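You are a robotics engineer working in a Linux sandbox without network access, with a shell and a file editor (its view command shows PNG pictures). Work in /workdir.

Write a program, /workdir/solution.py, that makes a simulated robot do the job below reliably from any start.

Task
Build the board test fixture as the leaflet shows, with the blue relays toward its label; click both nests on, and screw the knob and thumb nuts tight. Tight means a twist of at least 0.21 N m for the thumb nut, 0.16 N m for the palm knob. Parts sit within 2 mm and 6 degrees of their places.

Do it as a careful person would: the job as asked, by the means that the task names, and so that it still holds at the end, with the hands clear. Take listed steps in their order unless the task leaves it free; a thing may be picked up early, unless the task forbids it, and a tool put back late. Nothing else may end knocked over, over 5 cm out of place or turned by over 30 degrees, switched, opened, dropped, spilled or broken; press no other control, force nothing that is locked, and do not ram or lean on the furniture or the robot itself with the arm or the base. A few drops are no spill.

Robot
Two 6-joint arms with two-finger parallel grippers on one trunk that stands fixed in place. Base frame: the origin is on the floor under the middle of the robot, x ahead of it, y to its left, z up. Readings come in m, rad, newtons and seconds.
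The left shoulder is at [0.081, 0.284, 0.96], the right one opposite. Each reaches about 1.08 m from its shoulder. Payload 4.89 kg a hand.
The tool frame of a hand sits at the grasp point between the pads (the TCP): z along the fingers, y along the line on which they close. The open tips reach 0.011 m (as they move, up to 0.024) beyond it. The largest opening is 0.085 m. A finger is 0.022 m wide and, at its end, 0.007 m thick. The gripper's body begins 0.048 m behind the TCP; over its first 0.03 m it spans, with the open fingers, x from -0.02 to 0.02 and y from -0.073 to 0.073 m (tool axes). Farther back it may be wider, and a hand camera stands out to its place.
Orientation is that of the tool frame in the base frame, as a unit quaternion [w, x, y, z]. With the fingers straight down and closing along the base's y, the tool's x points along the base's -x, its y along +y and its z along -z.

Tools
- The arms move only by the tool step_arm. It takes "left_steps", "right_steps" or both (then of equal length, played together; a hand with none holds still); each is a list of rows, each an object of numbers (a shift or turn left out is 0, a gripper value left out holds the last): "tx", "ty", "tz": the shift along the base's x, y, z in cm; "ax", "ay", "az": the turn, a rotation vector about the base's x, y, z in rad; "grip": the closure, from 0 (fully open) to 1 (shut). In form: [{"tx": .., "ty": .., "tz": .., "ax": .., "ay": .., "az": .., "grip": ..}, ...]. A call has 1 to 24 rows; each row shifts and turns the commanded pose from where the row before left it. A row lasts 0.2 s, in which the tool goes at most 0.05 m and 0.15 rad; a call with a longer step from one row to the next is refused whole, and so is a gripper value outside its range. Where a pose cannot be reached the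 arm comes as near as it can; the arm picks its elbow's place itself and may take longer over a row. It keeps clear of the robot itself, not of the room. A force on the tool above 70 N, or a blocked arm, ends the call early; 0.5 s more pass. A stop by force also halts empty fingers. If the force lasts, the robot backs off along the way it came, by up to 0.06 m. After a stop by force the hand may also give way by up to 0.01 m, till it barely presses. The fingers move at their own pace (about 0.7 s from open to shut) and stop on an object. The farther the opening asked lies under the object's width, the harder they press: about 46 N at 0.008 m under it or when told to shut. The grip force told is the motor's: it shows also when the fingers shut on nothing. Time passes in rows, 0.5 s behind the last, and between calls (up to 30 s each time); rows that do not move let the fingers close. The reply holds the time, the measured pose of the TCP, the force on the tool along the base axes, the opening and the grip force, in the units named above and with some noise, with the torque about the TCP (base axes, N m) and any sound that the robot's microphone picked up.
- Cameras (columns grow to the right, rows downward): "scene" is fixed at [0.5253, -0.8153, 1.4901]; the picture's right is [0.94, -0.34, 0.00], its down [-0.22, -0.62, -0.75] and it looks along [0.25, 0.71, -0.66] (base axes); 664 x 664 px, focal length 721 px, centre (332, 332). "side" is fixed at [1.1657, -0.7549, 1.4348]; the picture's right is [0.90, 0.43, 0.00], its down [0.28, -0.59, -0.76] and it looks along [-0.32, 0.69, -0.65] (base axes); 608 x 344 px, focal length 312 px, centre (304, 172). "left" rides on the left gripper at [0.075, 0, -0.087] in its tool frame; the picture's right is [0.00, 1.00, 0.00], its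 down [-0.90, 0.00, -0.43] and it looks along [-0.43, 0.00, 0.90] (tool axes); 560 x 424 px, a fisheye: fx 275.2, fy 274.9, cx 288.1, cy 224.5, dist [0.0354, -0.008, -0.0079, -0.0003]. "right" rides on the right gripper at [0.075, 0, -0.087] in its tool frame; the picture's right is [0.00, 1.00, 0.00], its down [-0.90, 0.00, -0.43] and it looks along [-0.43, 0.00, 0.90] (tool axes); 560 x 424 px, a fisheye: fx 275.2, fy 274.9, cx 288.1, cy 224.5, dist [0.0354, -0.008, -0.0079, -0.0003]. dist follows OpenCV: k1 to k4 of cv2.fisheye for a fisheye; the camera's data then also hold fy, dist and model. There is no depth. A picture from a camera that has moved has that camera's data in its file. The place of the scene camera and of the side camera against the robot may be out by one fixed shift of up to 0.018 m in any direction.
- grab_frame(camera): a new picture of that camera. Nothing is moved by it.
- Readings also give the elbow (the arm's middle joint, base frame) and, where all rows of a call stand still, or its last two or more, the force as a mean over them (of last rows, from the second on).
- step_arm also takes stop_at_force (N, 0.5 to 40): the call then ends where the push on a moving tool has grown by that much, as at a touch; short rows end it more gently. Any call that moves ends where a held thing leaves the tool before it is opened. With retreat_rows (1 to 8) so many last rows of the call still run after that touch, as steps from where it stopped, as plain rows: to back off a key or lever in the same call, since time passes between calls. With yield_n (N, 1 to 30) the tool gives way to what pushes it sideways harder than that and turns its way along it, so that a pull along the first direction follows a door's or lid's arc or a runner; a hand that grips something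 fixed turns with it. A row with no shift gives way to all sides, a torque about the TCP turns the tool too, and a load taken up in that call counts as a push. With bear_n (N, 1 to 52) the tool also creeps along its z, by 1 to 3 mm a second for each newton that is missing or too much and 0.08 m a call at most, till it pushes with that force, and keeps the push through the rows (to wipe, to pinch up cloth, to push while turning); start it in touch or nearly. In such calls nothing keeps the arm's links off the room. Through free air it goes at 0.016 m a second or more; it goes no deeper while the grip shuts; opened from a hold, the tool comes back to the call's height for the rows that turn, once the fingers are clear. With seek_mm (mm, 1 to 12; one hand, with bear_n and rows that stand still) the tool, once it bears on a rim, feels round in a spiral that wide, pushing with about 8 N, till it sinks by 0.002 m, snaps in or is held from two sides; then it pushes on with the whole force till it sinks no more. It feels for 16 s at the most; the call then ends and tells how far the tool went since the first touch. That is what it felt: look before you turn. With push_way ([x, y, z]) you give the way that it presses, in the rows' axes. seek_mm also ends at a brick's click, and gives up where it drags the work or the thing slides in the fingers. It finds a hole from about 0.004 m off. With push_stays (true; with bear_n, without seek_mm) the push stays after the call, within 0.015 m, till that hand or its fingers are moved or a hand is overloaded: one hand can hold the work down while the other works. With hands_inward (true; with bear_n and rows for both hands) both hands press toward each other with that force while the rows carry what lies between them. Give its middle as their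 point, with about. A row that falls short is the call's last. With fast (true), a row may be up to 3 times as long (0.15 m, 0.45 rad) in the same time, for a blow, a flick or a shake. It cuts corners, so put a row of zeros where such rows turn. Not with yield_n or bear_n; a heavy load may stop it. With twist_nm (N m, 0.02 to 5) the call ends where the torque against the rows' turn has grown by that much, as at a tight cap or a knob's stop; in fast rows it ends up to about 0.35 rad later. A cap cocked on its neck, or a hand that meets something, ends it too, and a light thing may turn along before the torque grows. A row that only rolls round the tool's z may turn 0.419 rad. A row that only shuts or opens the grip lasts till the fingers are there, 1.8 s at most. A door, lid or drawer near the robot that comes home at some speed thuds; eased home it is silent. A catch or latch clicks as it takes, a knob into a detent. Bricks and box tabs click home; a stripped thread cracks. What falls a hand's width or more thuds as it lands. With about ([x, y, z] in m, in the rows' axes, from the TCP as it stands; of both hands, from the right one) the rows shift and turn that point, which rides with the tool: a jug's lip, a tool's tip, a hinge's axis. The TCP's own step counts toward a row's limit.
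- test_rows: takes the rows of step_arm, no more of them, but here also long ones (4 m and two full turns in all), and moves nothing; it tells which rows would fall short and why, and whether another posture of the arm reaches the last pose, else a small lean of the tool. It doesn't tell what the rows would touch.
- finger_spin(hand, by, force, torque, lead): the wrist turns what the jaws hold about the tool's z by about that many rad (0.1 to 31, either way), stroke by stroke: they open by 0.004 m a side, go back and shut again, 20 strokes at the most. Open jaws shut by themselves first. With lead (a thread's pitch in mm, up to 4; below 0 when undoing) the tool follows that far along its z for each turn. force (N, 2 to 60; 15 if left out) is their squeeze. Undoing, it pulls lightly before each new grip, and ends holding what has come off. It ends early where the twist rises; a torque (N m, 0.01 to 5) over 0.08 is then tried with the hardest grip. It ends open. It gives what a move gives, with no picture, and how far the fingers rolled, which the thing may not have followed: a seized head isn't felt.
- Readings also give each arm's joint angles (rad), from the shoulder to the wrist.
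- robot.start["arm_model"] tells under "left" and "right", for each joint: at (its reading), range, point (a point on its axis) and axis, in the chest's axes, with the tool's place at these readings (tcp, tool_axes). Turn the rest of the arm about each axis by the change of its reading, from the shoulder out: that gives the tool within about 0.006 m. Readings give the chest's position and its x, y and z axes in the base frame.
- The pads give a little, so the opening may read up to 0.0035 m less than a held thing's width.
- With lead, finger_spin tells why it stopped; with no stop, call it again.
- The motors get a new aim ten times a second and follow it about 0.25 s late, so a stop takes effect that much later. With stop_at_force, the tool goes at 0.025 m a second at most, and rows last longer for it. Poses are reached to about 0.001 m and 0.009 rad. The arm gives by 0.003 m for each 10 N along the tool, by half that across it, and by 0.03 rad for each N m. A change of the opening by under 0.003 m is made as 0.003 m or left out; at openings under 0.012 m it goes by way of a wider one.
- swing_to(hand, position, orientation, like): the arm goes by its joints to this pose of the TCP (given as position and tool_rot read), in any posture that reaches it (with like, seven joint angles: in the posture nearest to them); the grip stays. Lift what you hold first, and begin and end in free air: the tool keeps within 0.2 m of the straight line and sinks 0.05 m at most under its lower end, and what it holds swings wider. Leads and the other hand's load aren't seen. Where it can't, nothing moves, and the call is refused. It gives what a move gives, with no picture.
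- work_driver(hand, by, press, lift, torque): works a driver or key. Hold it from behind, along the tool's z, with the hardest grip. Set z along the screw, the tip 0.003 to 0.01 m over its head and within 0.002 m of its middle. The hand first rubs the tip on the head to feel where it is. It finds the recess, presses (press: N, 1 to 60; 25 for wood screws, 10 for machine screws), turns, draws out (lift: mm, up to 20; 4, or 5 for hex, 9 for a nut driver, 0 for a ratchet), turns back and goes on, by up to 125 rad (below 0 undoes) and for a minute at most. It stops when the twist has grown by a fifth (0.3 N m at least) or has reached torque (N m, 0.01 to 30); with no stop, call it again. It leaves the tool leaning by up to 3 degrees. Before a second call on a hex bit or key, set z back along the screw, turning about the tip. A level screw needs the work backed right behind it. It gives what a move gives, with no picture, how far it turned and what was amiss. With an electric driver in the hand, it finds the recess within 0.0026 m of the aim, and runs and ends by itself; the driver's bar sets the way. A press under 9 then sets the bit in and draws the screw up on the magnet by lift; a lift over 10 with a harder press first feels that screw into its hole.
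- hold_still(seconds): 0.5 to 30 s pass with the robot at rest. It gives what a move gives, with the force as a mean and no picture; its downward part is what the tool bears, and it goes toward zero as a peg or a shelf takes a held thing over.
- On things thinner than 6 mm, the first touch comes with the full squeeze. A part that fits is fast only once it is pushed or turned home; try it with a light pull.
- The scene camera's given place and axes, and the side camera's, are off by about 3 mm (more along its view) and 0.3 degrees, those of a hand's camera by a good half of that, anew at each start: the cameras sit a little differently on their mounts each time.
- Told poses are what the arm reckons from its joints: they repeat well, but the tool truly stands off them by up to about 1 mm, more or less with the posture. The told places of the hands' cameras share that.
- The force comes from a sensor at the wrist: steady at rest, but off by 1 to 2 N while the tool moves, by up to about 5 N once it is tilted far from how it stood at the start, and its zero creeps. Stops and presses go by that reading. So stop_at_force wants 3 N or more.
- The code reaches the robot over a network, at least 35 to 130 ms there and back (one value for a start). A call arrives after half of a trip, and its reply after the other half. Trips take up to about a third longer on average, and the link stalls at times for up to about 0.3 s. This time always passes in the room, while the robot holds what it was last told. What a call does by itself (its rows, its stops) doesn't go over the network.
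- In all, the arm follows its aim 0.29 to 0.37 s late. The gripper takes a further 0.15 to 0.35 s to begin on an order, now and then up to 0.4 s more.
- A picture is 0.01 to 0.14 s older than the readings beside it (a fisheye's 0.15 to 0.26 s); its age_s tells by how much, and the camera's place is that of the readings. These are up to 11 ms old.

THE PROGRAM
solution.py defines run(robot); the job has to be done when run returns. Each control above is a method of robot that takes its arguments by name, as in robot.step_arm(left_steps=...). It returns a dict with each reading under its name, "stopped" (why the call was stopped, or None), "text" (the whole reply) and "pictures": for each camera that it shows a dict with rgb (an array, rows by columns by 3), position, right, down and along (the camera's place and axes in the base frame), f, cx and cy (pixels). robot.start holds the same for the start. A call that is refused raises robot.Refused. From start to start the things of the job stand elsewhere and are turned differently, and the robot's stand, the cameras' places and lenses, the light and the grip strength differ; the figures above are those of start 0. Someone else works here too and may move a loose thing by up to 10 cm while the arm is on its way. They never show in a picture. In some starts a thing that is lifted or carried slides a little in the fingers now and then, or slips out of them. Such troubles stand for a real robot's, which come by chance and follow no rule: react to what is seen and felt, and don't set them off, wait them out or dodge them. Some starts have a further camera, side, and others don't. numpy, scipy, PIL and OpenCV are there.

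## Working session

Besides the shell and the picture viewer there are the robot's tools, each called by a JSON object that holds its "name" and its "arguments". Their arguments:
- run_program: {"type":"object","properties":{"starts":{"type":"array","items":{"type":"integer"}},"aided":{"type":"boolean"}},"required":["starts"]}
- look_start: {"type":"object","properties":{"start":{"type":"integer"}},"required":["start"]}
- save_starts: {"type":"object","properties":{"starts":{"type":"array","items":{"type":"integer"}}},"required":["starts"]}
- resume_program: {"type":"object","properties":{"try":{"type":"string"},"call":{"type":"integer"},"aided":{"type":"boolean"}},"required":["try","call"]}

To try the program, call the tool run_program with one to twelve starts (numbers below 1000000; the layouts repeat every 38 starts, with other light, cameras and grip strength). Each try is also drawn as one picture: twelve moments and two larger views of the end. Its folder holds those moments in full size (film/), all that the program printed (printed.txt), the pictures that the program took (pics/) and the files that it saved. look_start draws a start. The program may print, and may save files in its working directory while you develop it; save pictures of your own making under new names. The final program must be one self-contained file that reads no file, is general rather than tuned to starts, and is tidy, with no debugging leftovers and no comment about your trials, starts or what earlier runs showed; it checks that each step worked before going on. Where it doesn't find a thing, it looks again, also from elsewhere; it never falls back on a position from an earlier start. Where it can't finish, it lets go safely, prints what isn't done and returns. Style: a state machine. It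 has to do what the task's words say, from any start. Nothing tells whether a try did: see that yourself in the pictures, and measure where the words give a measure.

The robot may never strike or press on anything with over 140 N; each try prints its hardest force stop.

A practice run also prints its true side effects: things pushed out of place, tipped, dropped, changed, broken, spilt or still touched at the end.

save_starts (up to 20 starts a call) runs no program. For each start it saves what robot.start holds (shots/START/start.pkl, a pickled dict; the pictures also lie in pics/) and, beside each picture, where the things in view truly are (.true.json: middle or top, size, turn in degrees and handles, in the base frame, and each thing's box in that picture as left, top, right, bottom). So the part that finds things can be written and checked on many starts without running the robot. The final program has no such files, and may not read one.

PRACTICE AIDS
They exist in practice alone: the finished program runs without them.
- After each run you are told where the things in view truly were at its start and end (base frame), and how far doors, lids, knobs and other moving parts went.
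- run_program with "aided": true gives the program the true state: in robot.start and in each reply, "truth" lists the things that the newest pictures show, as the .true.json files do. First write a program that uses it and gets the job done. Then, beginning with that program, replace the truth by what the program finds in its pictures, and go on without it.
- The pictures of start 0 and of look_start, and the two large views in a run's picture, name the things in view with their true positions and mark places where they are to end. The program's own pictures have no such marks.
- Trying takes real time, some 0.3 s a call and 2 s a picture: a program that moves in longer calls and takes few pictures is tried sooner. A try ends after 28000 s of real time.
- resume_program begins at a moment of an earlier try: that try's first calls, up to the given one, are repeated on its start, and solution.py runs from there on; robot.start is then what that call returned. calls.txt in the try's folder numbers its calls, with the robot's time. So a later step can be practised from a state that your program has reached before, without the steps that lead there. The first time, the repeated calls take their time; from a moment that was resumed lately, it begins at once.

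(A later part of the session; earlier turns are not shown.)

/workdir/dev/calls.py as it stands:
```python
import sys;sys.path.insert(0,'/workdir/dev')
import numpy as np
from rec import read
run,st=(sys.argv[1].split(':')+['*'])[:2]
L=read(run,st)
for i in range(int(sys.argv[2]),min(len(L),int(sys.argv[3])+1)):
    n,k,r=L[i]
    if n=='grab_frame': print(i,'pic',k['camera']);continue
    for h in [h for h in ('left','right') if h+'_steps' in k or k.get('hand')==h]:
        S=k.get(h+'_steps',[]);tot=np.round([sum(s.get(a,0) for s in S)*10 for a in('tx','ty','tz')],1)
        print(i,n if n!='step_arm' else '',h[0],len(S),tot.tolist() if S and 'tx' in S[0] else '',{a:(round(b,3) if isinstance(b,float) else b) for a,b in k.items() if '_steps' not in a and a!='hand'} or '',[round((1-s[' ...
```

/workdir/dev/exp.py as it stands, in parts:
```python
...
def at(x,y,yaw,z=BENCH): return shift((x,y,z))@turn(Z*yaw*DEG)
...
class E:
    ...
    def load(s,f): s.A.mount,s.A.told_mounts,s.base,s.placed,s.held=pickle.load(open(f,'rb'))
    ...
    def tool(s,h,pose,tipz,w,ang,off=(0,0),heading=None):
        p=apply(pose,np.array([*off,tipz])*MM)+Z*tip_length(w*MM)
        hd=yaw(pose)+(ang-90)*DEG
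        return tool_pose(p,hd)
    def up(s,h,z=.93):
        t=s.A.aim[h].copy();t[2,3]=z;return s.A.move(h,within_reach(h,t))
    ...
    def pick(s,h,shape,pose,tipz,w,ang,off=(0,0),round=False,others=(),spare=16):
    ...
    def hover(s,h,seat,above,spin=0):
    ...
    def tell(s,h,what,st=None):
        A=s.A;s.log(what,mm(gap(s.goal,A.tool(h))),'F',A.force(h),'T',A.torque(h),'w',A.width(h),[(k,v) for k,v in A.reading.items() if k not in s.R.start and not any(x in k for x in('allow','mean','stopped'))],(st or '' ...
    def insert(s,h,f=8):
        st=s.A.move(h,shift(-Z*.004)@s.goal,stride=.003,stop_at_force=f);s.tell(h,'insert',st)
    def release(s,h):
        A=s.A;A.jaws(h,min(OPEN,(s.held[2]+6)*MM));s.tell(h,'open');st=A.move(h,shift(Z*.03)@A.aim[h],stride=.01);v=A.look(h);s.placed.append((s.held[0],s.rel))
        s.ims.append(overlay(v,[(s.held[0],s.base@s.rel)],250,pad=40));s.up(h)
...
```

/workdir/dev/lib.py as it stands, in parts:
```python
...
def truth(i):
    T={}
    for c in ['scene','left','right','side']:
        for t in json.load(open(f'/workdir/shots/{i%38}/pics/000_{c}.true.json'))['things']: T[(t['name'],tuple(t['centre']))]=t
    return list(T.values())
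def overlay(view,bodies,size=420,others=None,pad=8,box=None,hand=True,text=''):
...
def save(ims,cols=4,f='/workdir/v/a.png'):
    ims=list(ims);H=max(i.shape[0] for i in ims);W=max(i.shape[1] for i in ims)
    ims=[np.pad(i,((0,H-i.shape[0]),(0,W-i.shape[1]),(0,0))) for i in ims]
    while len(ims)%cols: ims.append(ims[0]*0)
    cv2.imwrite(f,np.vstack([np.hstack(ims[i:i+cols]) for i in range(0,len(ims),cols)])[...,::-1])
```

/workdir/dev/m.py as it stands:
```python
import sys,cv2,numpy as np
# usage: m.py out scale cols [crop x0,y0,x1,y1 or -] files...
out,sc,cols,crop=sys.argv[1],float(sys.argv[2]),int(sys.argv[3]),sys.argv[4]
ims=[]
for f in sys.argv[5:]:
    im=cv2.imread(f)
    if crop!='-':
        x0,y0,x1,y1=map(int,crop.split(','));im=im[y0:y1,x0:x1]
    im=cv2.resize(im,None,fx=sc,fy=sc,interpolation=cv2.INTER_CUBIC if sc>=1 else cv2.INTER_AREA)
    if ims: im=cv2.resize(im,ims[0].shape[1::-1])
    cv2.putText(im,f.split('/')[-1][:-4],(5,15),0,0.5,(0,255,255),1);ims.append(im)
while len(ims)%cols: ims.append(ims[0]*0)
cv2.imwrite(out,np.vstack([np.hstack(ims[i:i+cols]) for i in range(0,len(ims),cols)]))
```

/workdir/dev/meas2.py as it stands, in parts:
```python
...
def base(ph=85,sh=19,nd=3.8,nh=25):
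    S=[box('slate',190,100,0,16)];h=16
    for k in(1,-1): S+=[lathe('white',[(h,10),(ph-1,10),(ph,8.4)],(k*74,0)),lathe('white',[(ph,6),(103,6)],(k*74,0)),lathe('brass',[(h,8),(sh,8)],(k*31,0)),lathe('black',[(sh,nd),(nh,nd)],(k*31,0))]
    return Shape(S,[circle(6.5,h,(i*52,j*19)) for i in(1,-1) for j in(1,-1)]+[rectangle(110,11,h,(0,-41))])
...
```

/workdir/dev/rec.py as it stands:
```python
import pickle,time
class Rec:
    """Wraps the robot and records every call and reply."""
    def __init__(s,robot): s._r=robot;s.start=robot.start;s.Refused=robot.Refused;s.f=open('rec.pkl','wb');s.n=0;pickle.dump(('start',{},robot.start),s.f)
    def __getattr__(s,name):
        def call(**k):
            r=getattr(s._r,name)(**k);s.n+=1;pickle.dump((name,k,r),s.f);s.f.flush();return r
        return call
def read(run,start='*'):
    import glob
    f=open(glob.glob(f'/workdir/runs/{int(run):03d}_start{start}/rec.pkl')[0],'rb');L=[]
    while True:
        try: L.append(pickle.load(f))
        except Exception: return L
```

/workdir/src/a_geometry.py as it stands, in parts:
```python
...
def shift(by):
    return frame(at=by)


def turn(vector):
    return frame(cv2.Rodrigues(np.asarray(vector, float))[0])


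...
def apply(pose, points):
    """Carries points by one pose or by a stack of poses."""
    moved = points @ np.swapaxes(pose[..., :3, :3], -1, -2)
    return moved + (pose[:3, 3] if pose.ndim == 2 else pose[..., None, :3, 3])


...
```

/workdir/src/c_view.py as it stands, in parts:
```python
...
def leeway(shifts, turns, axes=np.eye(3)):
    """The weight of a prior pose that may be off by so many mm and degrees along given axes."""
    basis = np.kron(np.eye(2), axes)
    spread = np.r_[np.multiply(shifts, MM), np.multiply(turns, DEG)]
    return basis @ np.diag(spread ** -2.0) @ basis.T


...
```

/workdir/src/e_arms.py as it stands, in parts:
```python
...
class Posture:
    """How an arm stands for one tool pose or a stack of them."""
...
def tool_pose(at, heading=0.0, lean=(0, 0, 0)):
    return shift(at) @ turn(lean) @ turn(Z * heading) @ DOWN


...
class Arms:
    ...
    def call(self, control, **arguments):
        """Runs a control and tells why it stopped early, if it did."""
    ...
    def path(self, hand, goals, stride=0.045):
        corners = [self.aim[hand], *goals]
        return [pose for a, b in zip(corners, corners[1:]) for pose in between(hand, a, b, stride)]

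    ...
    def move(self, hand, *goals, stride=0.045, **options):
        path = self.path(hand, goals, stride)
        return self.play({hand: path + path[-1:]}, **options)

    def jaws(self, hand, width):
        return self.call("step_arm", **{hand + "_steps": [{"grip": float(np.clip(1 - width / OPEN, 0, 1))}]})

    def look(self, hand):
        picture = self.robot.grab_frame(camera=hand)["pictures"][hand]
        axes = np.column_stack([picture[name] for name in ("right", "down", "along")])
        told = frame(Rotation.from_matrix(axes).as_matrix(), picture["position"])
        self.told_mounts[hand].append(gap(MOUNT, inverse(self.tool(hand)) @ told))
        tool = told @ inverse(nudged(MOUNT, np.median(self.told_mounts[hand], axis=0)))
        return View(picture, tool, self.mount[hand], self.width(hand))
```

{"name": "resume_program", "arguments": {"try": "009_start0", "call": 251}}

```text
start 0: the program ran to its end; ended at 546 s after 137 calls; force stops 0; side effects: jig knob is still touched; picture: runs/011_start0/film.png
truly, at the start (base frame, m): fixture base middle [0.787, -0.049, 0.791], turned -16.0 degrees; relay board middle [0.826, -0.411, 0.748], turned 70.0 degrees; brass pillar middle [0.699, 0.334, 0.771], turned -49.0 degrees; brass pillar middle [0.786, 0.132, 0.76], turned -132.0 degrees; brass pillar middle [0.723, 0.098, 0.76], turned 93.0 degrees; brass pillar middle [0.638, 0.151, 0.76], turned 19.0 degrees; probe plate middle [0.961, -0.264, 0.764], turned -98.0 degrees; press plate middle [0.872, -0.251, 0.769], turned -98.0 degrees; probe block middle [0.633, 0.265, 0.749], turned 123.0 degrees; spring sleeve middle [0.759, 0.069, 0.755], turned -101.0 degrees; presser pin middle [0.816, 0.416, 0.756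], turned -131.0 degrees; probe block middle [0.865, 0.432, 0.749], turned -3.0 degrees; spring sleeve middle [0.679, 0.184, 0.755], turned 175.0 degrees; presser pin middle [0.727, 0.194, 0.756], turned 142.0 degrees; board nest middle [0.71, 0.315, 0.745], turned -90.0 degrees; thumb nut middle [0.924, -0.415, 0.747], turned 111.0 degrees
truly, at the end (base frame, m): fixture base middle [0.787, -0.049, 0.791], turned -16.0 degrees; relay board middle [0.787, -0.049, 0.768], turned -16.0 degrees; brass pillar middle [0.832, -0.081, 0.77], turned -45.0 degrees; brass pillar middle [0.732, -0.054, 0.77], turned -44.0 degrees; probe plate middle [0.787, -0.05, 0.787], turned -16.0 degrees; press plate middle [0.787, -0.049, 0.831], turned -16.0 degrees; probe block middle [0.812, -0.057, 0.79], turned 164.0 degrees; spring sleeve middle [0.858, -0.069, 0.806], turned -117.0 degrees; presser pin middle [0.812, -0.057, 0.823], turned -150.0 degrees; probe block middle [0.762, -0.043, 0.79], turned -16.0 degrees; spring sleeve middle [0.716, -0.03, 0.806], turned 159.0 degrees; presser pin middle [0.762, -0.043, 0.823], turned 100.0 degrees; board nest middle [0.812, -0.057, 0.797], turned -16.0 degrees; thumb nut middle [0.924, -0.415, 0.747], turned 111.0 degrees; board nest middle [0.762, -0.043, 0.797], turned -16.0 degrees; thumb nut middle [0.751, -0.426, 0.747], turned 145.0 degrees
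[10] grip 0.02 36.3 [-0.2  0.1  0.6]
[13] in hand [-0.24 -0.23  0.29  0.5   0.34 -0.  ]
[19] insert [ 0.72  0.65 -1.56 -0.07 -0.06 -0.04] F [-0.2  0.2  4.1] T [0.01 0.1  0.01] w 0.02 [] 
[20] open [ 0.52  0.55 -3.76 -0.07 -0.06 -0.04] F [ 0.3 -0.2  0.8] T [ 0.01  0.04 -0.01] w 0.0256 [] 
[34] grip 0.0195 35.8 [-0.2  0.4 -0.3]
[37] in hand [-0.19 -0.11  0.14  0.28 -0.03 -0.  ]
[43] insert [-0.02  0.76  0.09 -0.06 -0.01  0.  ] F [-1.5  1.   5.7] T [-0.25  0.    0.  ] w 0.0195 [] 
[44] open [-0.02  0.66  0.09 -0.06 -0.01  0.  ] F [-0.7  1.2 -0.6] T [-0.17 -0.11  0.  ] w 0.0264 [] 
[57] grip 0.04 44.7 [ 0.4  1.  -0.3]
[60] in hand [-0.08 -0.02  0.16  0.02 -0.02  0.  ]
[66] insert [ 0.06  0.23  0.03 -0.09 -0.15  0.09] F [-0.3  2.7  4.3] T [-0.17 -0.12  0.04] w 0.04 [] 
[67] open [ 0.06  0.23  0.03 -0.09 -0.15  0.09] F [-0.1  0.5 -0.3] T [-0.07 -0.04 -0.01] w 0.0461 [] 
[81] grip 0.0136 34.5 [ 0.  -0.3  0.4]
[84] in hand [ 0.09  0.04  0.11 -0.12  0.35 -0.  ]
[90] insert [ 0.14 -0.34 -0.37 -0.09  0.04  0.21] F [-0.8  0.5  6.8] T [ 0.02  0.1  -0.01] w 0.0136 [] 
[91] open [ 0.14 -0.34 -0.27  0.02  0.03  0.21] F [0.3 0.1 0.1] T [-0.01  0.05 -0.01] w 0.0203 [] 
[104] grip 0.0141 32.9 [ 0.2 -0.1  0.4]
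[107] in hand [-0.13  0.24  0.12 -0.36  0.29 -0.  ]
[113] insert [ 0.4  -0.2  -0.49  0.05  0.03 -0.08] F [-1.6  1.   5.8] T [0.02 0.05 0.01] w 0.0136 [] 
[114] open [ 0.4  -0.2  -0.39  0.18  0.13 -0.08] F [ 0.2 -0.2  0. ] T [0.03 0.03 0.01] w 0.0203 [] 
[128] grip 0.0288 36.3 [-0.8  0.5  0.2]
[131] in hand [-0.43 -0.16  0.03  0.02 -0.01 -0.  ]
[137] insert [ 0.32  0.27  5.75 -0.25  0.22  0.23] F [0.2 0.5 0.1] T [-0.01 -0.03 -0.01] w 0.0288 []  the force on the tool changed
[137] done
```

```bash
cd /workdir && cp v/state.pkl v/s11.pkl; cat > solution.py <<'E'
import sys;sys.path.insert(0,'/workdir/dev')
from exp import *
def run(robot):
    e=E(robot);e.load('/workdir/v/s11.pkl');A=e.A;h='right';e.goal=A.tool(h);e.rel=shift((0,0,.088))
    room=lambda:A.reading[h+" joints allow a turn about the tool's z of"]
    q6=lambda:A.reading[h+'_joint angles'][-1]
    def roll(by,step,**k):
        n=int(np.ceil(abs(by)/step));st=None
        for i in range(0,n,24):
            st=A.call('step_arm',right_steps=[{'az':-by/n}]*min(24,n-i),**k)
            if st:break
        return st
    def screw(w):
        tot=0
        for k in range(9):
            a=q6();t=A.reading['time'];st=roll(room()[0]-.1,.15,twist_nm=.1,bear_n=4);tot+=abs(q6()-a);e.tell(h,f'turns {tot/6.283:.2f} t{A.reading["time"]-t:.1f}',st)
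            if st:break
            A.jaws(h,(w+8)*MM);roll(room()[1]+.1,.41);A.jaws(h,(w-8)*MM)
        for k in range(8):
            a=q6();st=roll(.05,.02);e.tell(h,f'tight {q6()-a:.3f}',st)
    try:
        screw(29.5);e.release(h)
        e.pick(h,NUT,at(.754,-.426,0),3,27.5,90,round=True);e.hover(h,(-74,0,88),15,0);e.insert(h,4)
        screw(27.5);e.release(h)
    finally: save(e.ims,7)
E
```

```text
(no output)
```

{"name": "resume_program", "arguments": {"try": "011_start0", "call": 388}}

```text
start 0: the program ran to its end; ended at 743 s after 84 calls; force stops 0; side effects: none; picture: runs/012_start0/film.png
truly, at the start (base frame, m): fixture base middle [0.787, -0.049, 0.791], turned -16.0 degrees; relay board middle [0.826, -0.411, 0.748], turned 70.0 degrees; brass pillar middle [0.699, 0.334, 0.771], turned -49.0 degrees; brass pillar middle [0.786, 0.132, 0.76], turned -132.0 degrees; brass pillar middle [0.723, 0.098, 0.76], turned 93.0 degrees; brass pillar middle [0.638, 0.151, 0.76], turned 19.0 degrees; probe plate middle [0.961, -0.264, 0.764], turned -98.0 degrees; press plate middle [0.872, -0.251, 0.769], turned -98.0 degrees; probe block middle [0.633, 0.265, 0.749], turned 123.0 degrees; spring sleeve middle [0.759, 0.069, 0.755], turned -101.0 degrees; presser pin middle [0.816, 0.416, 0.756], turned -131.0 degrees; probe block middle [0.865, 0.432, 0.749], turned -3.0 degrees; spring sleeve middle [0.679, 0.184, 0.755], turned 175.0 degrees; presser pin middle [0.727, 0.194, 0.756], turned 142.0 degrees; board nest middle [0.71, 0.315, 0.745], turned -90.0 degrees; thumb nut middle [0.924, -0.415, 0.747], turned 111.0 degrees
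truly, at the end (base frame, m): fixture base middle [0.787, -0.049, 0.791], turned -16.0 degrees; relay board middle [0.787, -0.049, 0.768], turned -16.0 degrees; brass pillar middle [0.832, -0.082, 0.77], turned -45.0 degrees; brass pillar middle [0.742, -0.017, 0.77], turned -166.0 degrees; brass pillar middle [0.732, -0.054, 0.77], turned -44.0 degrees; probe plate middle [0.787, -0.049, 0.787], turned -16.0 degrees; press plate middle [0.787, -0.049, 0.83], turned -16.0 degrees; probe block middle [0.812, -0.057, 0.79], turned 164.0 degrees; spring sleeve middle [0.858, -0.069, 0.806], turned -118.0 degrees; presser pin middle [0.811, -0.056, 0.823], turned -152.0 degrees; probe block middle [0.762, -0.043, 0.79], turned -16.0 degrees; spring sleeve middle [0.716, -0.029, 0.806], turned 159.0 degrees; presser pin middle [0.761, -0.042, 0.823], turned 98.0 degrees; board nest middle [0.812, -0.057, 0.797], turned -16.0 degrees; thumb nut middle [0.924, -0.415, 0.747], turned 111.0 degrees; board nest middle [0.762, -0.042, 0.797], turned -16.0 degrees
42 [   0.3     0.    -13.5    -0.21   -0.37 -126.45] F [-1.   0.9  0.1] T [-0.13 -0.17  0.12] w 0.0296 [] 
[27] tight 0.053 [   0.3     0.    -13.5    -0.2    -0.23 -129.46] F [-0.3  0.3 -1. ] T [-0.05 -0.08  0.1 ] w 0.0296 [] 
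[28] tight 0.056 [   0.3     0.    -13.6    -0.23   -0.38 -132.68] F [ 0.   0.2 -1.2] T [-0.04 -0.02  0.08] w 0.0296 [] 
[29] tight 0.048 [   0.4     0.    -13.6    -0.24   -0.39 -135.52] F [ 0.1  0.2 -1.3] T [-0.01  0.01  0.02] w 0.0296 [] 
[30] open [   0.4     0.    -13.6    -0.24   -0.39 -135.52] F [ 0.   0.4 -0.9] T [-0.06 -0.01 -0.01] w 0.036 [] 
[43] grip 0.0275 36.4 [-0.4  0.5 -1.3]
[46] in hand [-0.17 -0.    0.24 -0.19 -0.13  0.  ]
[52] insert [-0.25 -0.34  7.28  0.1  -0.23 -0.08] F [-0.2  0.6 -1. ] T [-0.08 -0.07  0.  ] w 0.0275 []  the force on the tool changed
[53] turns 0.34 t4.1 [   0.55   -0.24    6.88    0.1     0.2  -124.1 ] F [1.4 0.  3.3] T [-0.25 -0.07  0.02] w 0.0272 [] 
[58] turns 1.24 t10.5 [   0.05   -0.64    3.18   -0.07   -0.06 -123.74] F [-2.9 -3.2  2.5] T [-0.02 -0.02  0.  ] w 0.0275 [] 
[63] turns 2.14 t9.1 [   0.25   -0.94   -0.32   -0.08   -0.06 -123.85] F [-2.3 -3.7  3.9] T [-0.05  0.01  0.  ] w 0.0275 [] 
[68] turns 3.04 t9.5 [   0.65   -0.14   -3.92    0.05   -0.21 -123.48] F [ 2.3 -1.6  2.8] T [-0.04  0.05  0.01] w 0.0259 [] 
[72] turns 3.08 t1.2 [   0.85   -0.74   -3.92    0.03   -0.24 -173.74] F [ 0.3  1.2 -0.2] T [-0.2  -0.05 -0.18] w 0.0259 []  the torque grew by the amount
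[73] tight 0.033 [   0.85   -0.74   -3.92   -0.18   -0.38 -175.69] F [-0.6  1.2 -1.3] T [-0.19 -0.12  0.06] w 0.0259 [] 
[74] tight 0.046 [   0.85   -0.84   -3.92   -0.2    -0.37 -178.23] F [ 0.4  1.3 -0.8] T [-0.31  0.03  0.11] w 0.0259 [] 
[75] tight 0.052 [  0.85  -0.84  -4.02   0.42   0.5  178.77] F [-0.1  1.1 -0.3] T [-0.18 -0.06  0.08] w 0.0259 [] 
[76] tight 0.047 [  0.85  -0.84  -4.02   0.25   0.5  176.1 ] F [ 0.2  1.4 -1. ] T [-0.35  0.    0.09] w 0.0259 [] 
[77] tight 0.056 [  0.85  -0.84  -4.02   0.46   0.61 172.95] F [ 0.   1.6 -0.3] T [-0.23 -0.02  0.07] w 0.0259 [] 
[78] tight 0.043 [  0.85  -0.94  -4.02   0.44   0.42 170.48] F [ 0.8  1.8 -0.6] T [-0.42  0.06  0.08] w 0.0259 [] 
[79] tight 0.053 [  0.85  -0.94  -4.02   0.47   0.56 167.31] F [-0.1  1.2 -0.7] T [-0.17 -0.06  0.08] w 0.0259 [] 
[80] tight 0.049 [  0.75  -0.94  -4.02   0.29   0.39 164.59] F [-0.4  1.3 -0.7] T [-0.34 -0.01  0.07] w 0.0259 [] 
[81] open [  0.85  -0.94  -4.02   0.29   0.39 164.08] F [-0.3  0.8 -1.3] T [-0.11 -0.05 -0.02] w 0.0339 []
```

```bash
cd /workdir && head -12 runs/012_start0/printed.txt | cut -c1-170; python3 dev/calls.py 12 53 72 | cut -c1-200; python3 dev/m.py v/b.png 3 4 200,190,380,370 $(ls runs/012_start0/pics/*right.png | sed -n '1p;2p;$p')  $(ls runs/011_start0/pics/*right.png | tail -1); ls runs/012_start0/film | head -20
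```

```text
[1] turns 0.37 t4.0 [  -0.3    -0.1    -0.5    -0.23   -0.39 -134.24] F [-1.4  0.4  4.8] T [-0.23 -0.19  0.  ] w 0.0288 [] 
[6] turns 1.30 t9.5 [   0.3    -0.5    -3.8    -0.32    0.07 -134.35] F [-0.9  0.9  3.3] T [-0.04 -0.1   0.  ] w 0.0291 [] 
[11] turns 2.23 t11.7 [   0.2    -0.3    -7.1    -0.09   -0.41 -134.46] F [-1.1  0.9  3.3] T [-0.2   0.05 -0.01] w 0.0296 [] 
[16] turns 3.16 t11.3 [   0.2    -0.3   -10.3    -0.21   -0.24 -134.71] F [-1.6 -0.3  4.7] T [-0.05  0.01  0.  ] w 0.0296 [] 
[21] turns 4.03 t11.0 [   0.3    -0.3   -13.4    -0.02   -0.23 -113.04] F [ 0.   2.1 -0.6] T [-0.14 -0.06 -0.06] w 0.0296 [] : the torque grew by the amoun
[22] tight 0.041 [   0.3    -0.3   -13.4    -0.04   -0.36 -115.34] F [-0.8  0.1 -1.2] T [ 0.   -0.15  0.01] w 0.0296 [] 
[23] tight 0.054 [   0.3    -0.3   -13.4    -0.03   -0.24 -118.47] F [-0.2  0.3 -0.4] T [-0.04 -0.06  0.  ] w 0.0296 [] 
[24] tight 0.045 [   0.3    -0.3   -13.4    -0.04   -0.24 -121.19] F [-0.1  0.2 -0.9] T [-0.02 -0.05  0.01] w 0.0296 [] 
[25] tight 0.052 [   0.3     0.    -13.5    -0.04   -0.24 -124.13] F [-0.7  1.1 -0.3] T [-0.11 -0.14  0.03] w 0.0296 [] 
[26] tight 0.042 [   0.3     0.    -13.5    -0.21   -0.37 -126.45] F [-1.   0.9  0.1] T [-0.13 -0.17  0.12] w 0.0296 [] 
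[27] tight 0.053 [   0.3     0.    -13.5    -0.2    -0.23 -129.46] F [-0.3  0.3 -1. ] T [-0.05 -0.08  0.1 ] w 0.0296 [] 
[28] tight 0.056 [   0.3     0.    -13.6    -0.23   -0.38 -132.68] F [ 0.   0.2 -1.2] T [-0.04 -0.02  0.08] w 0.0296 [] 
53  r 15  {'twist_nm': 0.1, 'bear_n': 4}  667.7 [0.716, -0.0291, 0.8635] w 0.0272 35.6 [1.4, 0.0, 3.3] [-0.25, -0.07, 0.02]  
54  r 1   [35.5] 669.5 [0.716, -0.0291, 0.8635] w 0.0352 0.0 [-0.7, 1.6, -0.7] [-0.23, -0.13, 0.0]  
55  r 14    673.0 [0.7153, -0.0285, 0.8606] w 0.0352 0.1 [-0.8, 0.9, -0.6] [-0.12, -0.13, -0.03]  
56  r 1   [19.5] 674.8 [0.7154, -0.0296, 0.8609] w 0.028 40.7 [-1.5, -2.7, -0.2] [-0.03, -0.04, -0.03]  
57  r 24  {'twist_nm': 0.1, 'bear_n': 4}  681.5 [0.7156, -0.0293, 0.8602] w 0.028 40.2 [-2.6, -0.2, 5.5] [-0.09, -0.07, 0.0]  
58  r 14  {'twist_nm': 0.1, 'bear_n': 4}  685.3 [0.7155, -0.0295, 0.8598] w 0.0275 40.8 [-2.9, -3.2, 2.5] [-0.02, -0.02, 0.0]  
59  r 1   [35.5] 687.5 [0.7155, -0.0295, 0.8598] w 0.0355 0.0 [-0.3, 0.5, -1.1] [-0.08, -0.06, -0.03]  
60  r 14    691.1 [0.7155, -0.0286, 0.8574] w 0.0355 0.1 [-0.3, 0.9, -0.7] [-0.13, -0.07, -0.01]  
61  r 1   [19.5] 692.6 [0.7154, -0.0294, 0.8576] w 0.0275 36.6 [-1.0, -2.4, -0.3] [-0.37, 0.05, -0.02]  
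62  r 24  {'twist_nm': 0.1, 'bear_n': 4}  698.2 [0.7159, -0.0296, 0.8567] w 0.0275 35.9 [-2.3, -1.3, 5.8] [-0.06, 0.0, 0.01]  
63  r 14  {'twist_nm': 0.1, 'bear_n': 4}  701.7 [0.7157, -0.0298, 0.8563] w 0.0275 36.2 [-2.3, -3.7, 3.9] [-0.05, 0.01, 0.0]  
64  r 1   [35.5] 703.5 [0.7157, -0.0298, 0.8563] w 0.0352 0.0 [0.2, 0.4, -0.6] [-0.05, 0.0, -0.02]  
65  r 14    707.0 [0.7156, -0.0288, 0.8541] w 0.0352 0.1 [-1.0, 1.3, -0.8] [-0.18, -0.18, -0.01]  
66  r 1   [19.5] 708.6 [0.7154, -0.0296, 0.8543] w 0.0269 31.3 [-2.3, -1.8, 0.0] [-0.41, -0.12, 0.0]  
67  r 24  {'twist_nm': 0.1, 'bear_n': 4}  714.2 [0.7159, -0.0293, 0.8535] w 0.0269 27.5 [-1.9, -0.1, 2.7] [-0.11, -0.15, 0.01]  
68  r 14  {'twist_nm': 0.1, 'bear_n': 4}  718.1 [0.7161, -0.029, 0.8527] w 0.0259 25.1 [2.3, -1.6, 2.8] [-0.04, 0.05, 0.01]  
69  r 1   [35.5] 719.7 [0.7161, -0.029, 0.8527] w 0.036 0.0 [0.2, 0.0, -0.8] [0.0, 0.0, -0.04]  
70  r 14    723.2 [0.7151, -0.0286, 0.8519] w 0.036 0.3 [0.0, 1.2, 3.0] [-0.21, 0.03, -0.05]  
71  r 1   [19.5] 725.7 [0.7154, -0.0294, 0.8527] w 0.0269 28.5 [-1.6, -2.1, 5.2] [-0.19, 0.07, -0.04]  
72  r 24  {'twist_nm': 0.1, 'bear_n': 4}  726.9 [0.7163, -0.0296, 0.8527] w 0.0259 24.8 [0.3, 1.2, -0.2] [-0.2, -0.05, -0.18] stopped in row 4 (right hand): the torque grew by the amount asked; the co
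00_345s.png
01_364s.png
02_404s.png
03_426s.png
04_449s.png
05_499s.png
06_525s.png
07_585s.png
08_618s.png
09_651s.png
10_723s.png
11_743s.png
```

View /workdir/v/a.png

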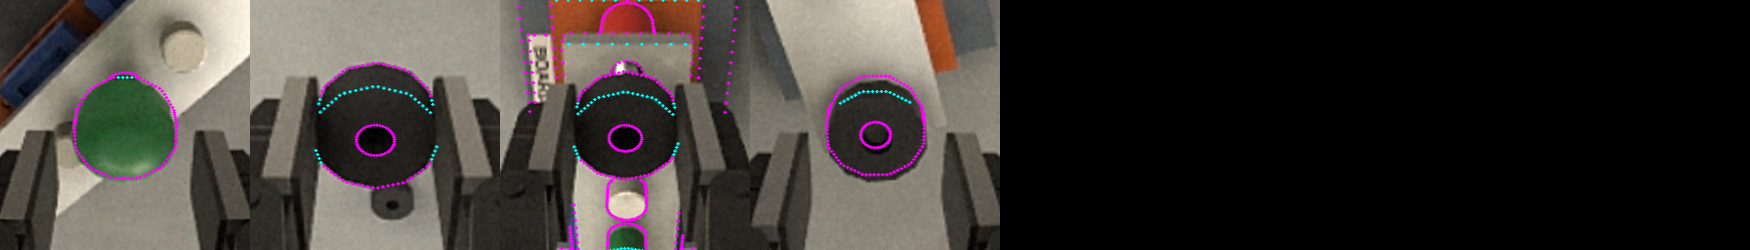

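```bash
cd /workdir && python3 - <<'E'
s=open('solution.py').read()
a=s.index("    def screw(w):");b=s.index("    try:")
s=s[:a]+'''    def screw(w):
        shape=e.held[0]
        def z():
            v=A.look(h);p=fit(shape,v.tool@e.held[1],[v],leeway((.3,.3,5),(.01,.01,30)),4*MM);print('z',round(p[2,3]*1e3,2),'t',A.reading['time'],'q6',q6());e.ims.append(overlay(v,[(shape,p)],250,pad=30))
        z()
        for by in (12.57,12.57,31,31):
            st=A.call('finger_spin',hand=h,by=by,lead=1.0,torque=.3);e.tell(h,'spin',st);z()
            if st: break
        roll(-.5,.4);A.jaws(h,0)
        for k in range(10):
            a=q6();st=roll(.04,.02);e.tell(h,f'tight {q6()-a:.3f}',st)
'''+s[b:]
open('solution.py','w').write(s)
E
```

```text
(no output)
```

{"name": "resume_program", "arguments": {"try": "011_start0", "call": 388}}

```text
start 0: the program ran to its end; ended at 969 s after 65 calls; force stops 0; side effects: none; picture: runs/013_start0/film.png
truly, at the start (base frame, m): fixture base middle [0.787, -0.049, 0.791], turned -16.0 degrees; relay board middle [0.826, -0.411, 0.748], turned 70.0 degrees; brass pillar middle [0.699, 0.334, 0.771], turned -49.0 degrees; brass pillar middle [0.786, 0.132, 0.76], turned -132.0 degrees; brass pillar middle [0.723, 0.098, 0.76], turned 93.0 degrees; brass pillar middle [0.638, 0.151, 0.76], turned 19.0 degrees; probe plate middle [0.961, -0.264, 0.764], turned -98.0 degrees; press plate middle [0.872, -0.251, 0.769], turned -98.0 degrees; probe block middle [0.633, 0.265, 0.749], turned 123.0 degrees; spring sleeve middle [0.759, 0.069, 0.755], turned -101.0 degrees; presser pin middle [0.816, 0.416, 0.756], turned -131.0 degrees; probe block middle [0.865, 0.432, 0.749], turned -3.0 degrees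; spring sleeve middle [0.679, 0.184, 0.755], turned 175.0 degrees; presser pin middle [0.727, 0.194, 0.756], turned 142.0 degrees; board nest middle [0.71, 0.315, 0.745], turned -90.0 degrees; thumb nut middle [0.924, -0.415, 0.747], turned 111.0 degrees
truly, at the end (base frame, m): fixture base middle [0.787, -0.049, 0.791], turned -16.0 degrees; relay board middle [0.787, -0.049, 0.768], turned -16.0 degrees; brass pillar middle [0.832, -0.081, 0.77], turned -45.0 degrees; brass pillar middle [0.742, -0.017, 0.77], turned -166.0 degrees; brass pillar middle [0.732, -0.054, 0.77], turned -44.0 degrees; probe plate middle [0.787, -0.049, 0.788], turned -15.0 degrees; press plate middle [0.786, -0.049, 0.831], turned -16.0 degrees; probe block middle [0.812, -0.056, 0.791], turned 164.0 degrees; spring sleeve middle [0.858, -0.069, 0.807], turned -117.0 degrees; presser pin middle [0.811, -0.056, 0.824], turned -150.0 degrees; probe block middle [0.762, -0.043, 0.79], turned -15.0 degrees; spring sleeve middle [0.715, -0.029, 0.806], turned 159.0 degrees; presser pin middle [0.761, -0.042, 0.823], turned 100.0 degrees; board nest middle [0.812, -0.056, 0.797], turned -16.0 degrees; thumb nut middle [0.924, -0.415, 0.747], turned 111.0 degrees; board nest middle [0.762, -0.043, 0.797], turned -16.0 degrees
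ght 0.038 [-0.6   0.1  -0.9  -0.19 -0.21 63.63] F [-0.2  0.7  0.5] T [-0.09 -0.06  0.32] w 0.0296 [] 
[17] tight 0.039 [-0.5   0.2  -0.9  -0.19 -0.21 61.42] F [-0.6  0.5  0. ] T [-0.08 -0.12  0.36] w 0.0291 [] 
[18] tight 0.036 [-0.5   0.2  -0.9  -0.29 -0.08 59.32] F [-0.4  0.7 -0.8] T [-0.1  -0.1   0.53] w 0.0291 [] 
[19] tight 0.032 [-0.4   0.3  -0.9  -0.28 -0.09 57.46] F [ 0.1  1.1 -0.9] T [-0.17 -0.05  0.74] w 0.0291 [] 
[20] open [-0.4   0.3  -0.9  -0.28 -0.09 55.98] F [-0.3  0.8 -1. ] T [-0.1  -0.06 -0.02] w 0.0355 [] 
[33] grip 0.0275 36.6 [-0.4  0.7 -0.4]
[36] in hand [-0.25  0.06 -0.03  0.01 -0.59  0.  ]
[42] insert [ 0.53 -0.28  7.33  0.03 -0.   -0.04] F [0.7 0.3 0.7] T [-0.03  0.05 -0.01] w 0.0272 []  the force on the tool changed
z 836.9 t 767.8 q6 0.646
[44] spin [ 1.43 -0.78  4.93  0.85 -0.    0.18] F [-0.7  0.9 -0.5] T [-0.12 -0.12 -0.02] w 0.0408 [('fingers rolled', 12.566), ('strokes', 6)] 
z 833.78 t 821.8 q6 0.637
[46] spin [ 1.33 -1.08  3.03  1.62  0.58  0.06] F [-0.9  0.9 -0.8] T [-0.13 -0.15 -0.03] w 0.0387 [('fingers rolled', 12.566), ('strokes', 6)] 
z 831.92 t 877.3 q6 0.634
[48] spin [ 1.03 -1.28  2.03  1.88  0.08 -6.23] F [-0.2  1.1 -1.3] T [-0.15 -0.05 -0.02] w 0.0387 [('fingers rolled', 13.212), ('strokes', 8)]  the torque asked for
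z 828.98 t 949.6 q6 0.744
[52] tight 0.037 [ 1.23 -0.78  2.23  1.73  0.7  20.28] F [-0.5  1.1 -0.5] T [-0.23 -0.24  0.14] w 0.0259 [] 
[53] tight 0.035 [ 1.23 -0.78  2.23  1.59  0.6  18.22] F [-1.1  1.2 -0.2] T [-0.3  -0.16  0.18] w 0.0259 [] 
[54] tight 0.040 [ 1.13 -0.78  2.23  1.56  0.48 16.04] F [-0.5  0.5 -0.7] T [-0.03 -0.01  0.17] w 0.0259 [] 
[55] tight 0.044 [ 1.13 -0.88  2.23  1.66  0.47 13.52] F [-1.3 -0.3 -0.3] T [ 0.1  -0.16  0.18] w 0.0259 [] 
[56] tight 0.038 [ 1.13 -0.88  2.23  1.78  0.56 11.23] F [-1.1  0.9 -0.6] T [-0.27 -0.29  0.16] w 0.0259 [] 
[57] tight 0.037 [ 1.03 -0.88  2.23  1.76  0.45  9.16] F [-0.5  0.8 -0.6] T [-0.1  -0.09  0.19] w 0.0259 [] 
[58] tight 0.043 [ 1.03 -0.88  2.23  1.6   0.24  6.75] F [-1.7  0.1 -0.7] T [-0.15 -0.33  0.21] w 0.0259 [] 
[59] tight 0.039 [ 0.93 -0.98  2.23  1.8   0.09  4.44] F [ 0.2  1.6 -0.9] T [-0.4  -0.09  0.18] w 0.0259 [] 
[60] tight 0.038 [ 0.93 -0.98  2.23  1.81  0.21  2.25] F [ 0.   1.1 -1.5] T [-0.18 -0.07  0.19] w 0.0259 [] 
[61] tight 0.046 [ 0.93 -0.98  2.23  1.69  0.22 -0.29] F [-1.3  0.2 -0.3] T [-0.21 -0.31  0.19] w 0.0259 [] 
[62] open [ 0.73 -0.88  2.23  1.8   0.21 -0.64] F [-1.   0.9 -0.8] T [-0.12 -0.16 -0.03] w 0.0339 []
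```

```bash
cd /workdir && head -16 runs/013_start0/printed.txt | cut -c1-190
```

```text
z 835.41 t 546.0 q6 0.579
[2] spin [-0.2   0.   -1.1  -0.06 -0.46 -0.58] F [ 0.7  0.5 -0.6] T [-0.06  0.08 -0.04] w 0.0429 [('fingers rolled', 12.566), ('strokes', 6)] 
z 833.38 t 602.0 q6 0.592
[4] spin [-0.5   0.1  -0.8  -0.13 -0.1  -0.11] F [-0.8  0.5 -1. ] T [-0.07 -0.15 -0.01] w 0.0429 [('fingers rolled', 12.566), ('strokes', 6)] 
z 831.12 t 657.7 q6 0.581
[6] spin [-0.6   0.2  -0.8  -0.31 -0.33 50.32] F [-0.9  1.  -0.5] T [-0.15 -0.14 -0.02] w 0.0432 [('fingers rolled', 12.392), ('strokes', 7)]  the torque asked for
z 828.33 t 722.4 q6 -0.295
[10] tight 0.032 [-0.8  -0.1  -0.9  -0.35 -0.3  77.22] F [-0.3  1.8 -1.1] T [-0.26 -0.06  0.28] w 0.0301 [] 
[11] tight 0.031 [-0.8  -0.1  -1.   -0.34 -0.3  75.47] F [-0.5  1.8 -1.1] T [-0.27 -0.1   0.53] w 0.0301 [] 
[12] tight 0.040 [-0.7   0.   -1.   -0.34 -0.3  73.11] F [-0.2  0.5 -1.1] T [-0.06 -0.07  0.55] w 0.0301 [] 
[13] tight 0.041 [-0.7   0.   -0.9  -0.33 -0.3  70.81] F [-0.3  0.  -0.3] T [ 0.01 -0.08  0.49] w 0.0301 [] 
[14] tight 0.038 [-0.7   0.   -0.9  -0.33 -0.31 68.6 ] F [-0.1  0.3 -1. ] T [-0.03 -0.07  0.44] w 0.0301 [] 
[15] tight 0.049 [-0.6   0.1  -0.9  -0.33 -0.31 65.94] F [-1.1  1.5 -0.4] T [-0.2  -0.18  0.37] w 0.0296 [] 
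[16] tight 0.038 [-0.6   0.1  -0.9  -0.19 -0.21 63.63] F [-0.2  0.7  0.5] T [-0.09 -0.06  0.32] w 0.0296 [] 
[17] tight 0.039 [-0.5   0.2  -0.9  -0.19 -0.21 61.42] F [-0.6  0.5  0. ] T [-0.08 -0.12  0.36] w 0.0291 [] 
[18] tight 0.036 [-0.5   0.2  -0.9  -0.29 -0.08 59.32] F [-0.4  0.7 -0.8] T [-0.1  -0.1   0.53] w 0.0291 [] 
```

```bash
cd /workdir && cat > solution.py <<'E'
import sys;sys.path.insert(0,'/workdir/dev')
from exp import *
def run(robot):
    e=E(robot);e.load('/workdir/v/s11.pkl');A=e.A;h='right';e.goal=A.tool(h);e.rel=shift((0,0,.088))
    q6=lambda:A.reading[h+'_joint angles'][-1]
    def roll(by,step,**k):
        n=int(np.ceil(abs(by)/step));st=None
        for i in range(0,n,24):
            st=A.call('step_arm',right_steps=[{'az':-by/n}]*min(24,n-i),**k)
            if st:break
        return st
    def tr():
        print('   ',A.reading[h+'_grasp_force'],[(t['name'][:7],t['centre'][2],t['yaw'],t['tilt']) for t in A.reading['truth'] if 'nut' in t['name'] or 'plate' in t['name']])
    r=robot.grab_frame(camera=h);print([t for t in r['truth'] if 'nut' in t['name'] or 'knob' in t['name']])
    roll(-2,.4);tr();A.jaws(h,0);tr()
    for k in range(12):
        a=q6();st=roll(.04 if k<3 else .3,.02);e.tell(h,f'tight {q6()-a:.3f}',st);tr()
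    v=A.look(h)
E
```

```text
(no output)
```

{"name": "resume_program", "arguments": {"try": "013_start0", "call": 436, "aided": true}}

```text
start 0: the program ran to its end; ended at 990 s after 16 calls; force stops 0; side effects: jig nut1 is still touched; picture: runs/014_start0/film.png
truly, at the start (base frame, m): fixture base middle [0.787, -0.049, 0.791], turned -16.0 degrees; relay board middle [0.826, -0.411, 0.748], turned 70.0 degrees; brass pillar middle [0.699, 0.334, 0.771], turned -49.0 degrees; brass pillar middle [0.786, 0.132, 0.76], turned -132.0 degrees; brass pillar middle [0.723, 0.098, 0.76], turned 93.0 degrees; brass pillar middle [0.638, 0.151, 0.76], turned 19.0 degrees; probe plate middle [0.961, -0.264, 0.764], turned -98.0 degrees; press plate middle [0.872, -0.251, 0.769], turned -98.0 degrees; probe block middle [0.633, 0.265, 0.749], turned 123.0 degrees; spring sleeve middle [0.759, 0.069, 0.755], turned -101.0 degrees; presser pin middle [0.816, 0.416, 0.756], turned -131.0 degrees; probe block middle [0.865, 0.432, 0.749], turned -3.0 degrees; spring sleeve middle [0.679, 0.184, 0.755], turned 175.0 degrees; presser pin middle [0.727, 0.194, 0.756], turned 142.0 degrees; board nest middle [0.71, 0.315, 0.745], turned -90.0 degrees; thumb nut middle [0.924, -0.415, 0.747], turned 111.0 degrees
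truly, at the end (base frame, m): fixture base middle [0.787, -0.049, 0.791], turned -16.0 degrees; relay board middle [0.787, -0.049, 0.768], turned -16.0 degrees; brass pillar middle [0.832, -0.081, 0.77], turned -45.0 degrees; brass pillar middle [0.742, -0.017, 0.77], turned -166.0 degrees; brass pillar middle [0.732, -0.053, 0.77], turned -44.0 degrees; probe plate middle [0.787, -0.049, 0.788], turned -15.0 degrees; press plate middle [0.786, -0.049, 0.831], turned -16.0 degrees; probe block middle [0.812, -0.056, 0.791], turned 164.0 degrees; spring sleeve middle [0.858, -0.069, 0.809], turned -117.0 degrees; presser pin middle [0.811, -0.057, 0.825], turned -148.0 degrees; probe block middle [0.762, -0.043, 0.79], turned -15.0 degrees; spring sleeve middle [0.715, -0.029, 0.805], turned 159.0 degrees; presser pin middle [0.761, -0.042, 0.823], turned 100.0 degrees; board nest middle [0.812, -0.056, 0.798], turned -16.0 degrees; thumb nut middle [0.924, -0.415, 0.747], turned 111.0 degrees; board nest middle [0.762, -0.042, 0.797], turned -16.0 degrees
0.1   -0.33  -0.   112.79] F [ 0.   0.5 -1.6] T [0.01 0.07 0.16] w 0.0264 [] 
    45.3 [('probe p', 0.787, -15.0, 1), ('press p', 0.831, -16.0, 1), ('thumb n', 0.747, 111.0, 0)]
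[4] tight 0.038 [ -0.1   -0.3   -0.1   -0.24  -0.01 110.6 ] F [-1.7  0.8 -0.2] T [-0.06 -0.08  0.18] w 0.0264 [] 
    45.7 [('probe p', 0.787, -15.0, 1), ('press p', 0.831, -16.0, 1), ('thumb n', 0.747, 111.0, 0)]
[5] tight 0.046 [ -0.2   -0.3   -0.1   -0.29   0.02 107.92] F [-0.8  0.3 -0.7] T [-0.1  -0.11  0.2 ] w 0.0264 [] 
    46.0 [('probe p', 0.787, -15.0, 1), ('press p', 0.831, -16.0, 1), ('thumb n', 0.747, 111.0, 0)]
[6] tight 0.294 [-0.6  -0.4  -0.5  -0.19  0.13 90.77] F [-1.6 -2.3 -0.3] T [-0.19 -0.02  0.25] w 0.0264 [] 
    45.8 [('probe p', 0.787, -15.0, 1), ('press p', 0.831, -16.0, 1), ('thumb n', 0.747, 111.0, 0)]
[7] tight 0.292 [-0.8  -0.3  -0.6   0.22  0.45 73.96] F [-4.5 -3.  -0.1] T [-0.02 -0.07  0.39] w 0.0264 [] 
    45.3 [('probe p', 0.788, -15.0, 1), ('press p', 0.831, -16.0, 1), ('thumb n', 0.747, 111.0, 0)]
[8] tight 0.295 [-1.1   0.   -0.7  -0.02  0.57 56.96] F [-4.6 -2.3 -0.2] T [ 0.01 -0.02  0.36] w 0.0264 [] 
    46.0 [('probe p', 0.788, -15.0, 1), ('press p', 0.831, -16.0, 1), ('thumb n', 0.747, 111.0, 0)]
[9] tight 0.298 [-1.4   0.   -0.4   0.2   0.39 39.53] F [-4.1 -0.4 -0.6] T [ 0.01 -0.22  0.47] w 0.0264 [] 
    45.3 [('probe p', 0.788, -15.0, 1), ('press p', 0.831, -16.0, 1), ('thumb n', 0.747, 111.0, 0)]
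[10] tight 0.304 [-0.6   0.7  -0.8  -0.22  0.38 22.17] F [-3.8  1.3 -1. ] T [-0.34 -0.05  0.53] w 0.0272 [] 
    45.6 [('probe p', 0.788, -15.0, 1), ('press p', 0.831, -16.0, 1), ('thumb n', 0.747, 111.0, 0)]
[11] tight 0.304 [-0.4   0.6  -0.8  -0.41  0.11  4.9 ] F [-1.8  0.   0.6] T [-0.23 -0.12  0.39] w 0.028 [] 
    45.8 [('probe p', 0.788, -15.0, 1), ('press p', 0.831, -16.0, 1), ('thumb n', 0.747, 111.0, 0)]
[12] tight 0.305 [  0.    -0.2   -0.6   -0.07   0.   -12.66] F [ 0.2 -0.3 -1.3] T [-0.01 -0.01  0.13] w 0.0275 [] 
    46.3 [('probe p', 0.788, -15.0, 1), ('press p', 0.831, -16.0, 1), ('thumb n', 0.747, 111.0, 0)]
[13] tight 0.293 [ -0.5   -0.1   -0.7   -0.08   0.19 -29.33] F [-3.2  1.   0.3] T [-0.07 -0.09  0.44] w 0.0259 [] 
    45.9 [('probe p', 0.788, -15.0, 1), ('press p', 0.831, -16.0, 1), ('thumb n', 0.747, 111.0, 0)]
[14] tight 0.302 [ -0.6   -0.4   -0.8   -0.02   0.51 -46.5 ] F [-1.2 -1.2 -1.1] T [-0.28  0.26  0.55] w 0.0264 [] 
    45.9 [('probe p', 0.788, -15.0, 1), ('press p', 0.831, -16.0, 1), ('thumb n', 0.747, 111.0, 0)]
```

```bash
cd /workdir
python3 - <<'E'
import sys;sys.path.insert(0,'dev')
from lib import *
for i in range(40):
    T=truth(i) if i<38 else [t for t in json.load(open(f'shots/{i}/pics/000_scene.true.json'))['things']]
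    b=[t for t in T if 'base' in t['name']][0];B=shift((*b['centre'][:2],.74))@turn(Z*b['yaw']*DEG)
    sl={h:[Posture(h,tool_pose(apply(B,np.array([x,0,.13])))).slack*1e3 for x in(-.074,0,.074)] for h in HANDS}
    far=[(t['name'][:9],*[int(Posture(h,tool_pose((*t['centre'][:2],.78))).slack*1e3) for h in HANDS]) for t in T if 'base' not in t['name']]
    print(i,b['centre'][:2],b['yaw'],np.round(sl['left']).astype(int),np.round(sl['right']).astype(int),'unreach',len([f for f in far if max(f[1:])<5]),min(max(f[1:]) for f in far))
E
cat > solution.py <<'E'
import sys;sys.path.insert(0,'/workdir/dev')
from exp import *
def run(robot):
    e=E(robot);A=e.A;h='right';B=at(.787,-.0495,-16)
    t=e.tool(h,B,50,10,90,(-74,0));e.goal=t;A.jaws(h,.03);A.move(h,shift(Z*.1)@t,t);A.jaws(h,0);e.tell(h,'grip')
    d=-B[:3,0]
    for k in range(4):
        st=A.move(h,shift(d*.008*(k+1))@t,stride=.004,stop_at_force=20);e.tell(h,'drag',st)
        if st:break
    A.jaws(h,.03);e.up(h)
E
```

```text
0 [0.787, -0.049] -16.0 [116  46 -24] [147  95  40] unreach 0 9
1 [0.657, -0.067] 33.0 [159 140 115] [289 216 143] unreach 0 9
2 [0.758, -0.072] -109.0 [75 57 34] [ 77 131 181] unreach 0 18
3 [0.564, -0.071] -55.0 [277 206 134] [291 295 290] unreach 0 62
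4 [0.837, -0.032] 80.0 [-15  13  35] [84 43 -3] unreach 3 -46
5 [0.721, -0.079] -168.0 [ 33  83 129] [ 95 166 237] unreach 3 -40
6 [0.81, -0.101] -89.0 [ 39  -2 -46] [ 66  96 120] unreach 0 122
7 [0.837, -0.09] 105.0 [-74 -18  36] [74 67 54] unreach 1 -12
8 [0.643, 0.039] 33.0 [239 213 180] [241 168  95] unreach 0 43
9 [0.68, -0.14] -178.0 [ 21  76 127] [161 229 296] unreach 1 -25
10 [0.543, -0.002] 48.0 [264 267 262] [295 270 198] unreach 0 88
11 [0.796, 0.081] -1.0 [167 101  33] [ 80  21 -40] unreach 0 34
12 [0.729, 0.017] 85.0 [ 95 130 159] [155 112  64] unreach 0 43
13 [0.641, -0.074] 179.0 [ 90 148 203] [170 233 294] unreach 0 71
14 [0.634, -0.099] -172.0 [ 88 137 181] [183 251 318] unreach 0 114
15 [0.737, 0.089] -174.0 [ 94 157 217] [  0  64 126] unreach 5 -122
16 [0.659, -0.088] 93.0 [ 73 125 173] [253 225 189] unreach 0 8
17 [0.575, -0.05] -90.0 [259 212 161] [229 274 314] unreach 0 125
18 [0.779, -0.069] -166.0 [-9 42 89] [ 39 111 182] unreach 0 8
19 [0.735, -0.046] -116.0 [98 91 77] [ 78 139 197] unreach 0 68
20 [0.617, -0.394] 61.0 [-109  -74  -44] [253 288 308] unreach 3 -29
21 [0.665, -0.259] -64.0 [ 73   2 -69] [292 282 264] unreach 3 -67
22 [0.806, -0.06] 140.0 [-49  24  97] [ 50  83 110] unreach 0 74
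23 [0.599, -0.299] -97.0 [ 64  13 -41] [311 282 262] unreach 3 -92
24 [0.69, 0.081] 9.0 [251 194 135] [169 106  41] unreach 1 -55
25 [0.875, -0.05] -90.0 [  5 -29 -68] [-16  16  44] unreach 4 -90
26 [0.713, -0.096] 147.0 [  6  79 152] [141 181 215] unreach 0 97
27 [0.624, -0.06] -175.0 [116 169 219] [175 240 304] unreach 0 99
28 [0.777, -0.044] 3.0 [115  57  -3] [167 101  34] unreach 1 -21
29 [0.74, -0.033] -154.0 [ 54  94 128] [ 55 128 201] unreach 2 -32
30 [0.605, -0.032] 178.0 [142 202 258] [181 240 296] unreach 0 42
31 [0.851, -0.099] 103.0 [-89 -34  17] [66 58 43] unreach 1 -25
32 [0.725, 0.05] -90.0 [182 149 111] [ 52  97 136] unreach 0 41
33 [0.62, -0.052] -108.0 [202 178 147] [181 239 294] unreach 0 98
34 [0.79, -0.017] -57.0 [126  60  -6] [79 77 69] unreach 2 -63
35 [0.857, 0.039] 28.0 [ 70  28 -18] [ 65  -8 -82] unreach 1 -54
36 [0.783, -0.037] 103.0 [  2  56 106] [108  93  71] unreach 2 -51
37 [0.451, -0.007] -171.0 [285 309 272] [279 299 242] unreach 0 160
38 [0.787, -0.049] -16.0 [116  46 -24] [147  95  40] unreach 0 9
39 [0.657, -0.067] 33.0 [159 140 115] [289 216 143] unreach 0 9
```

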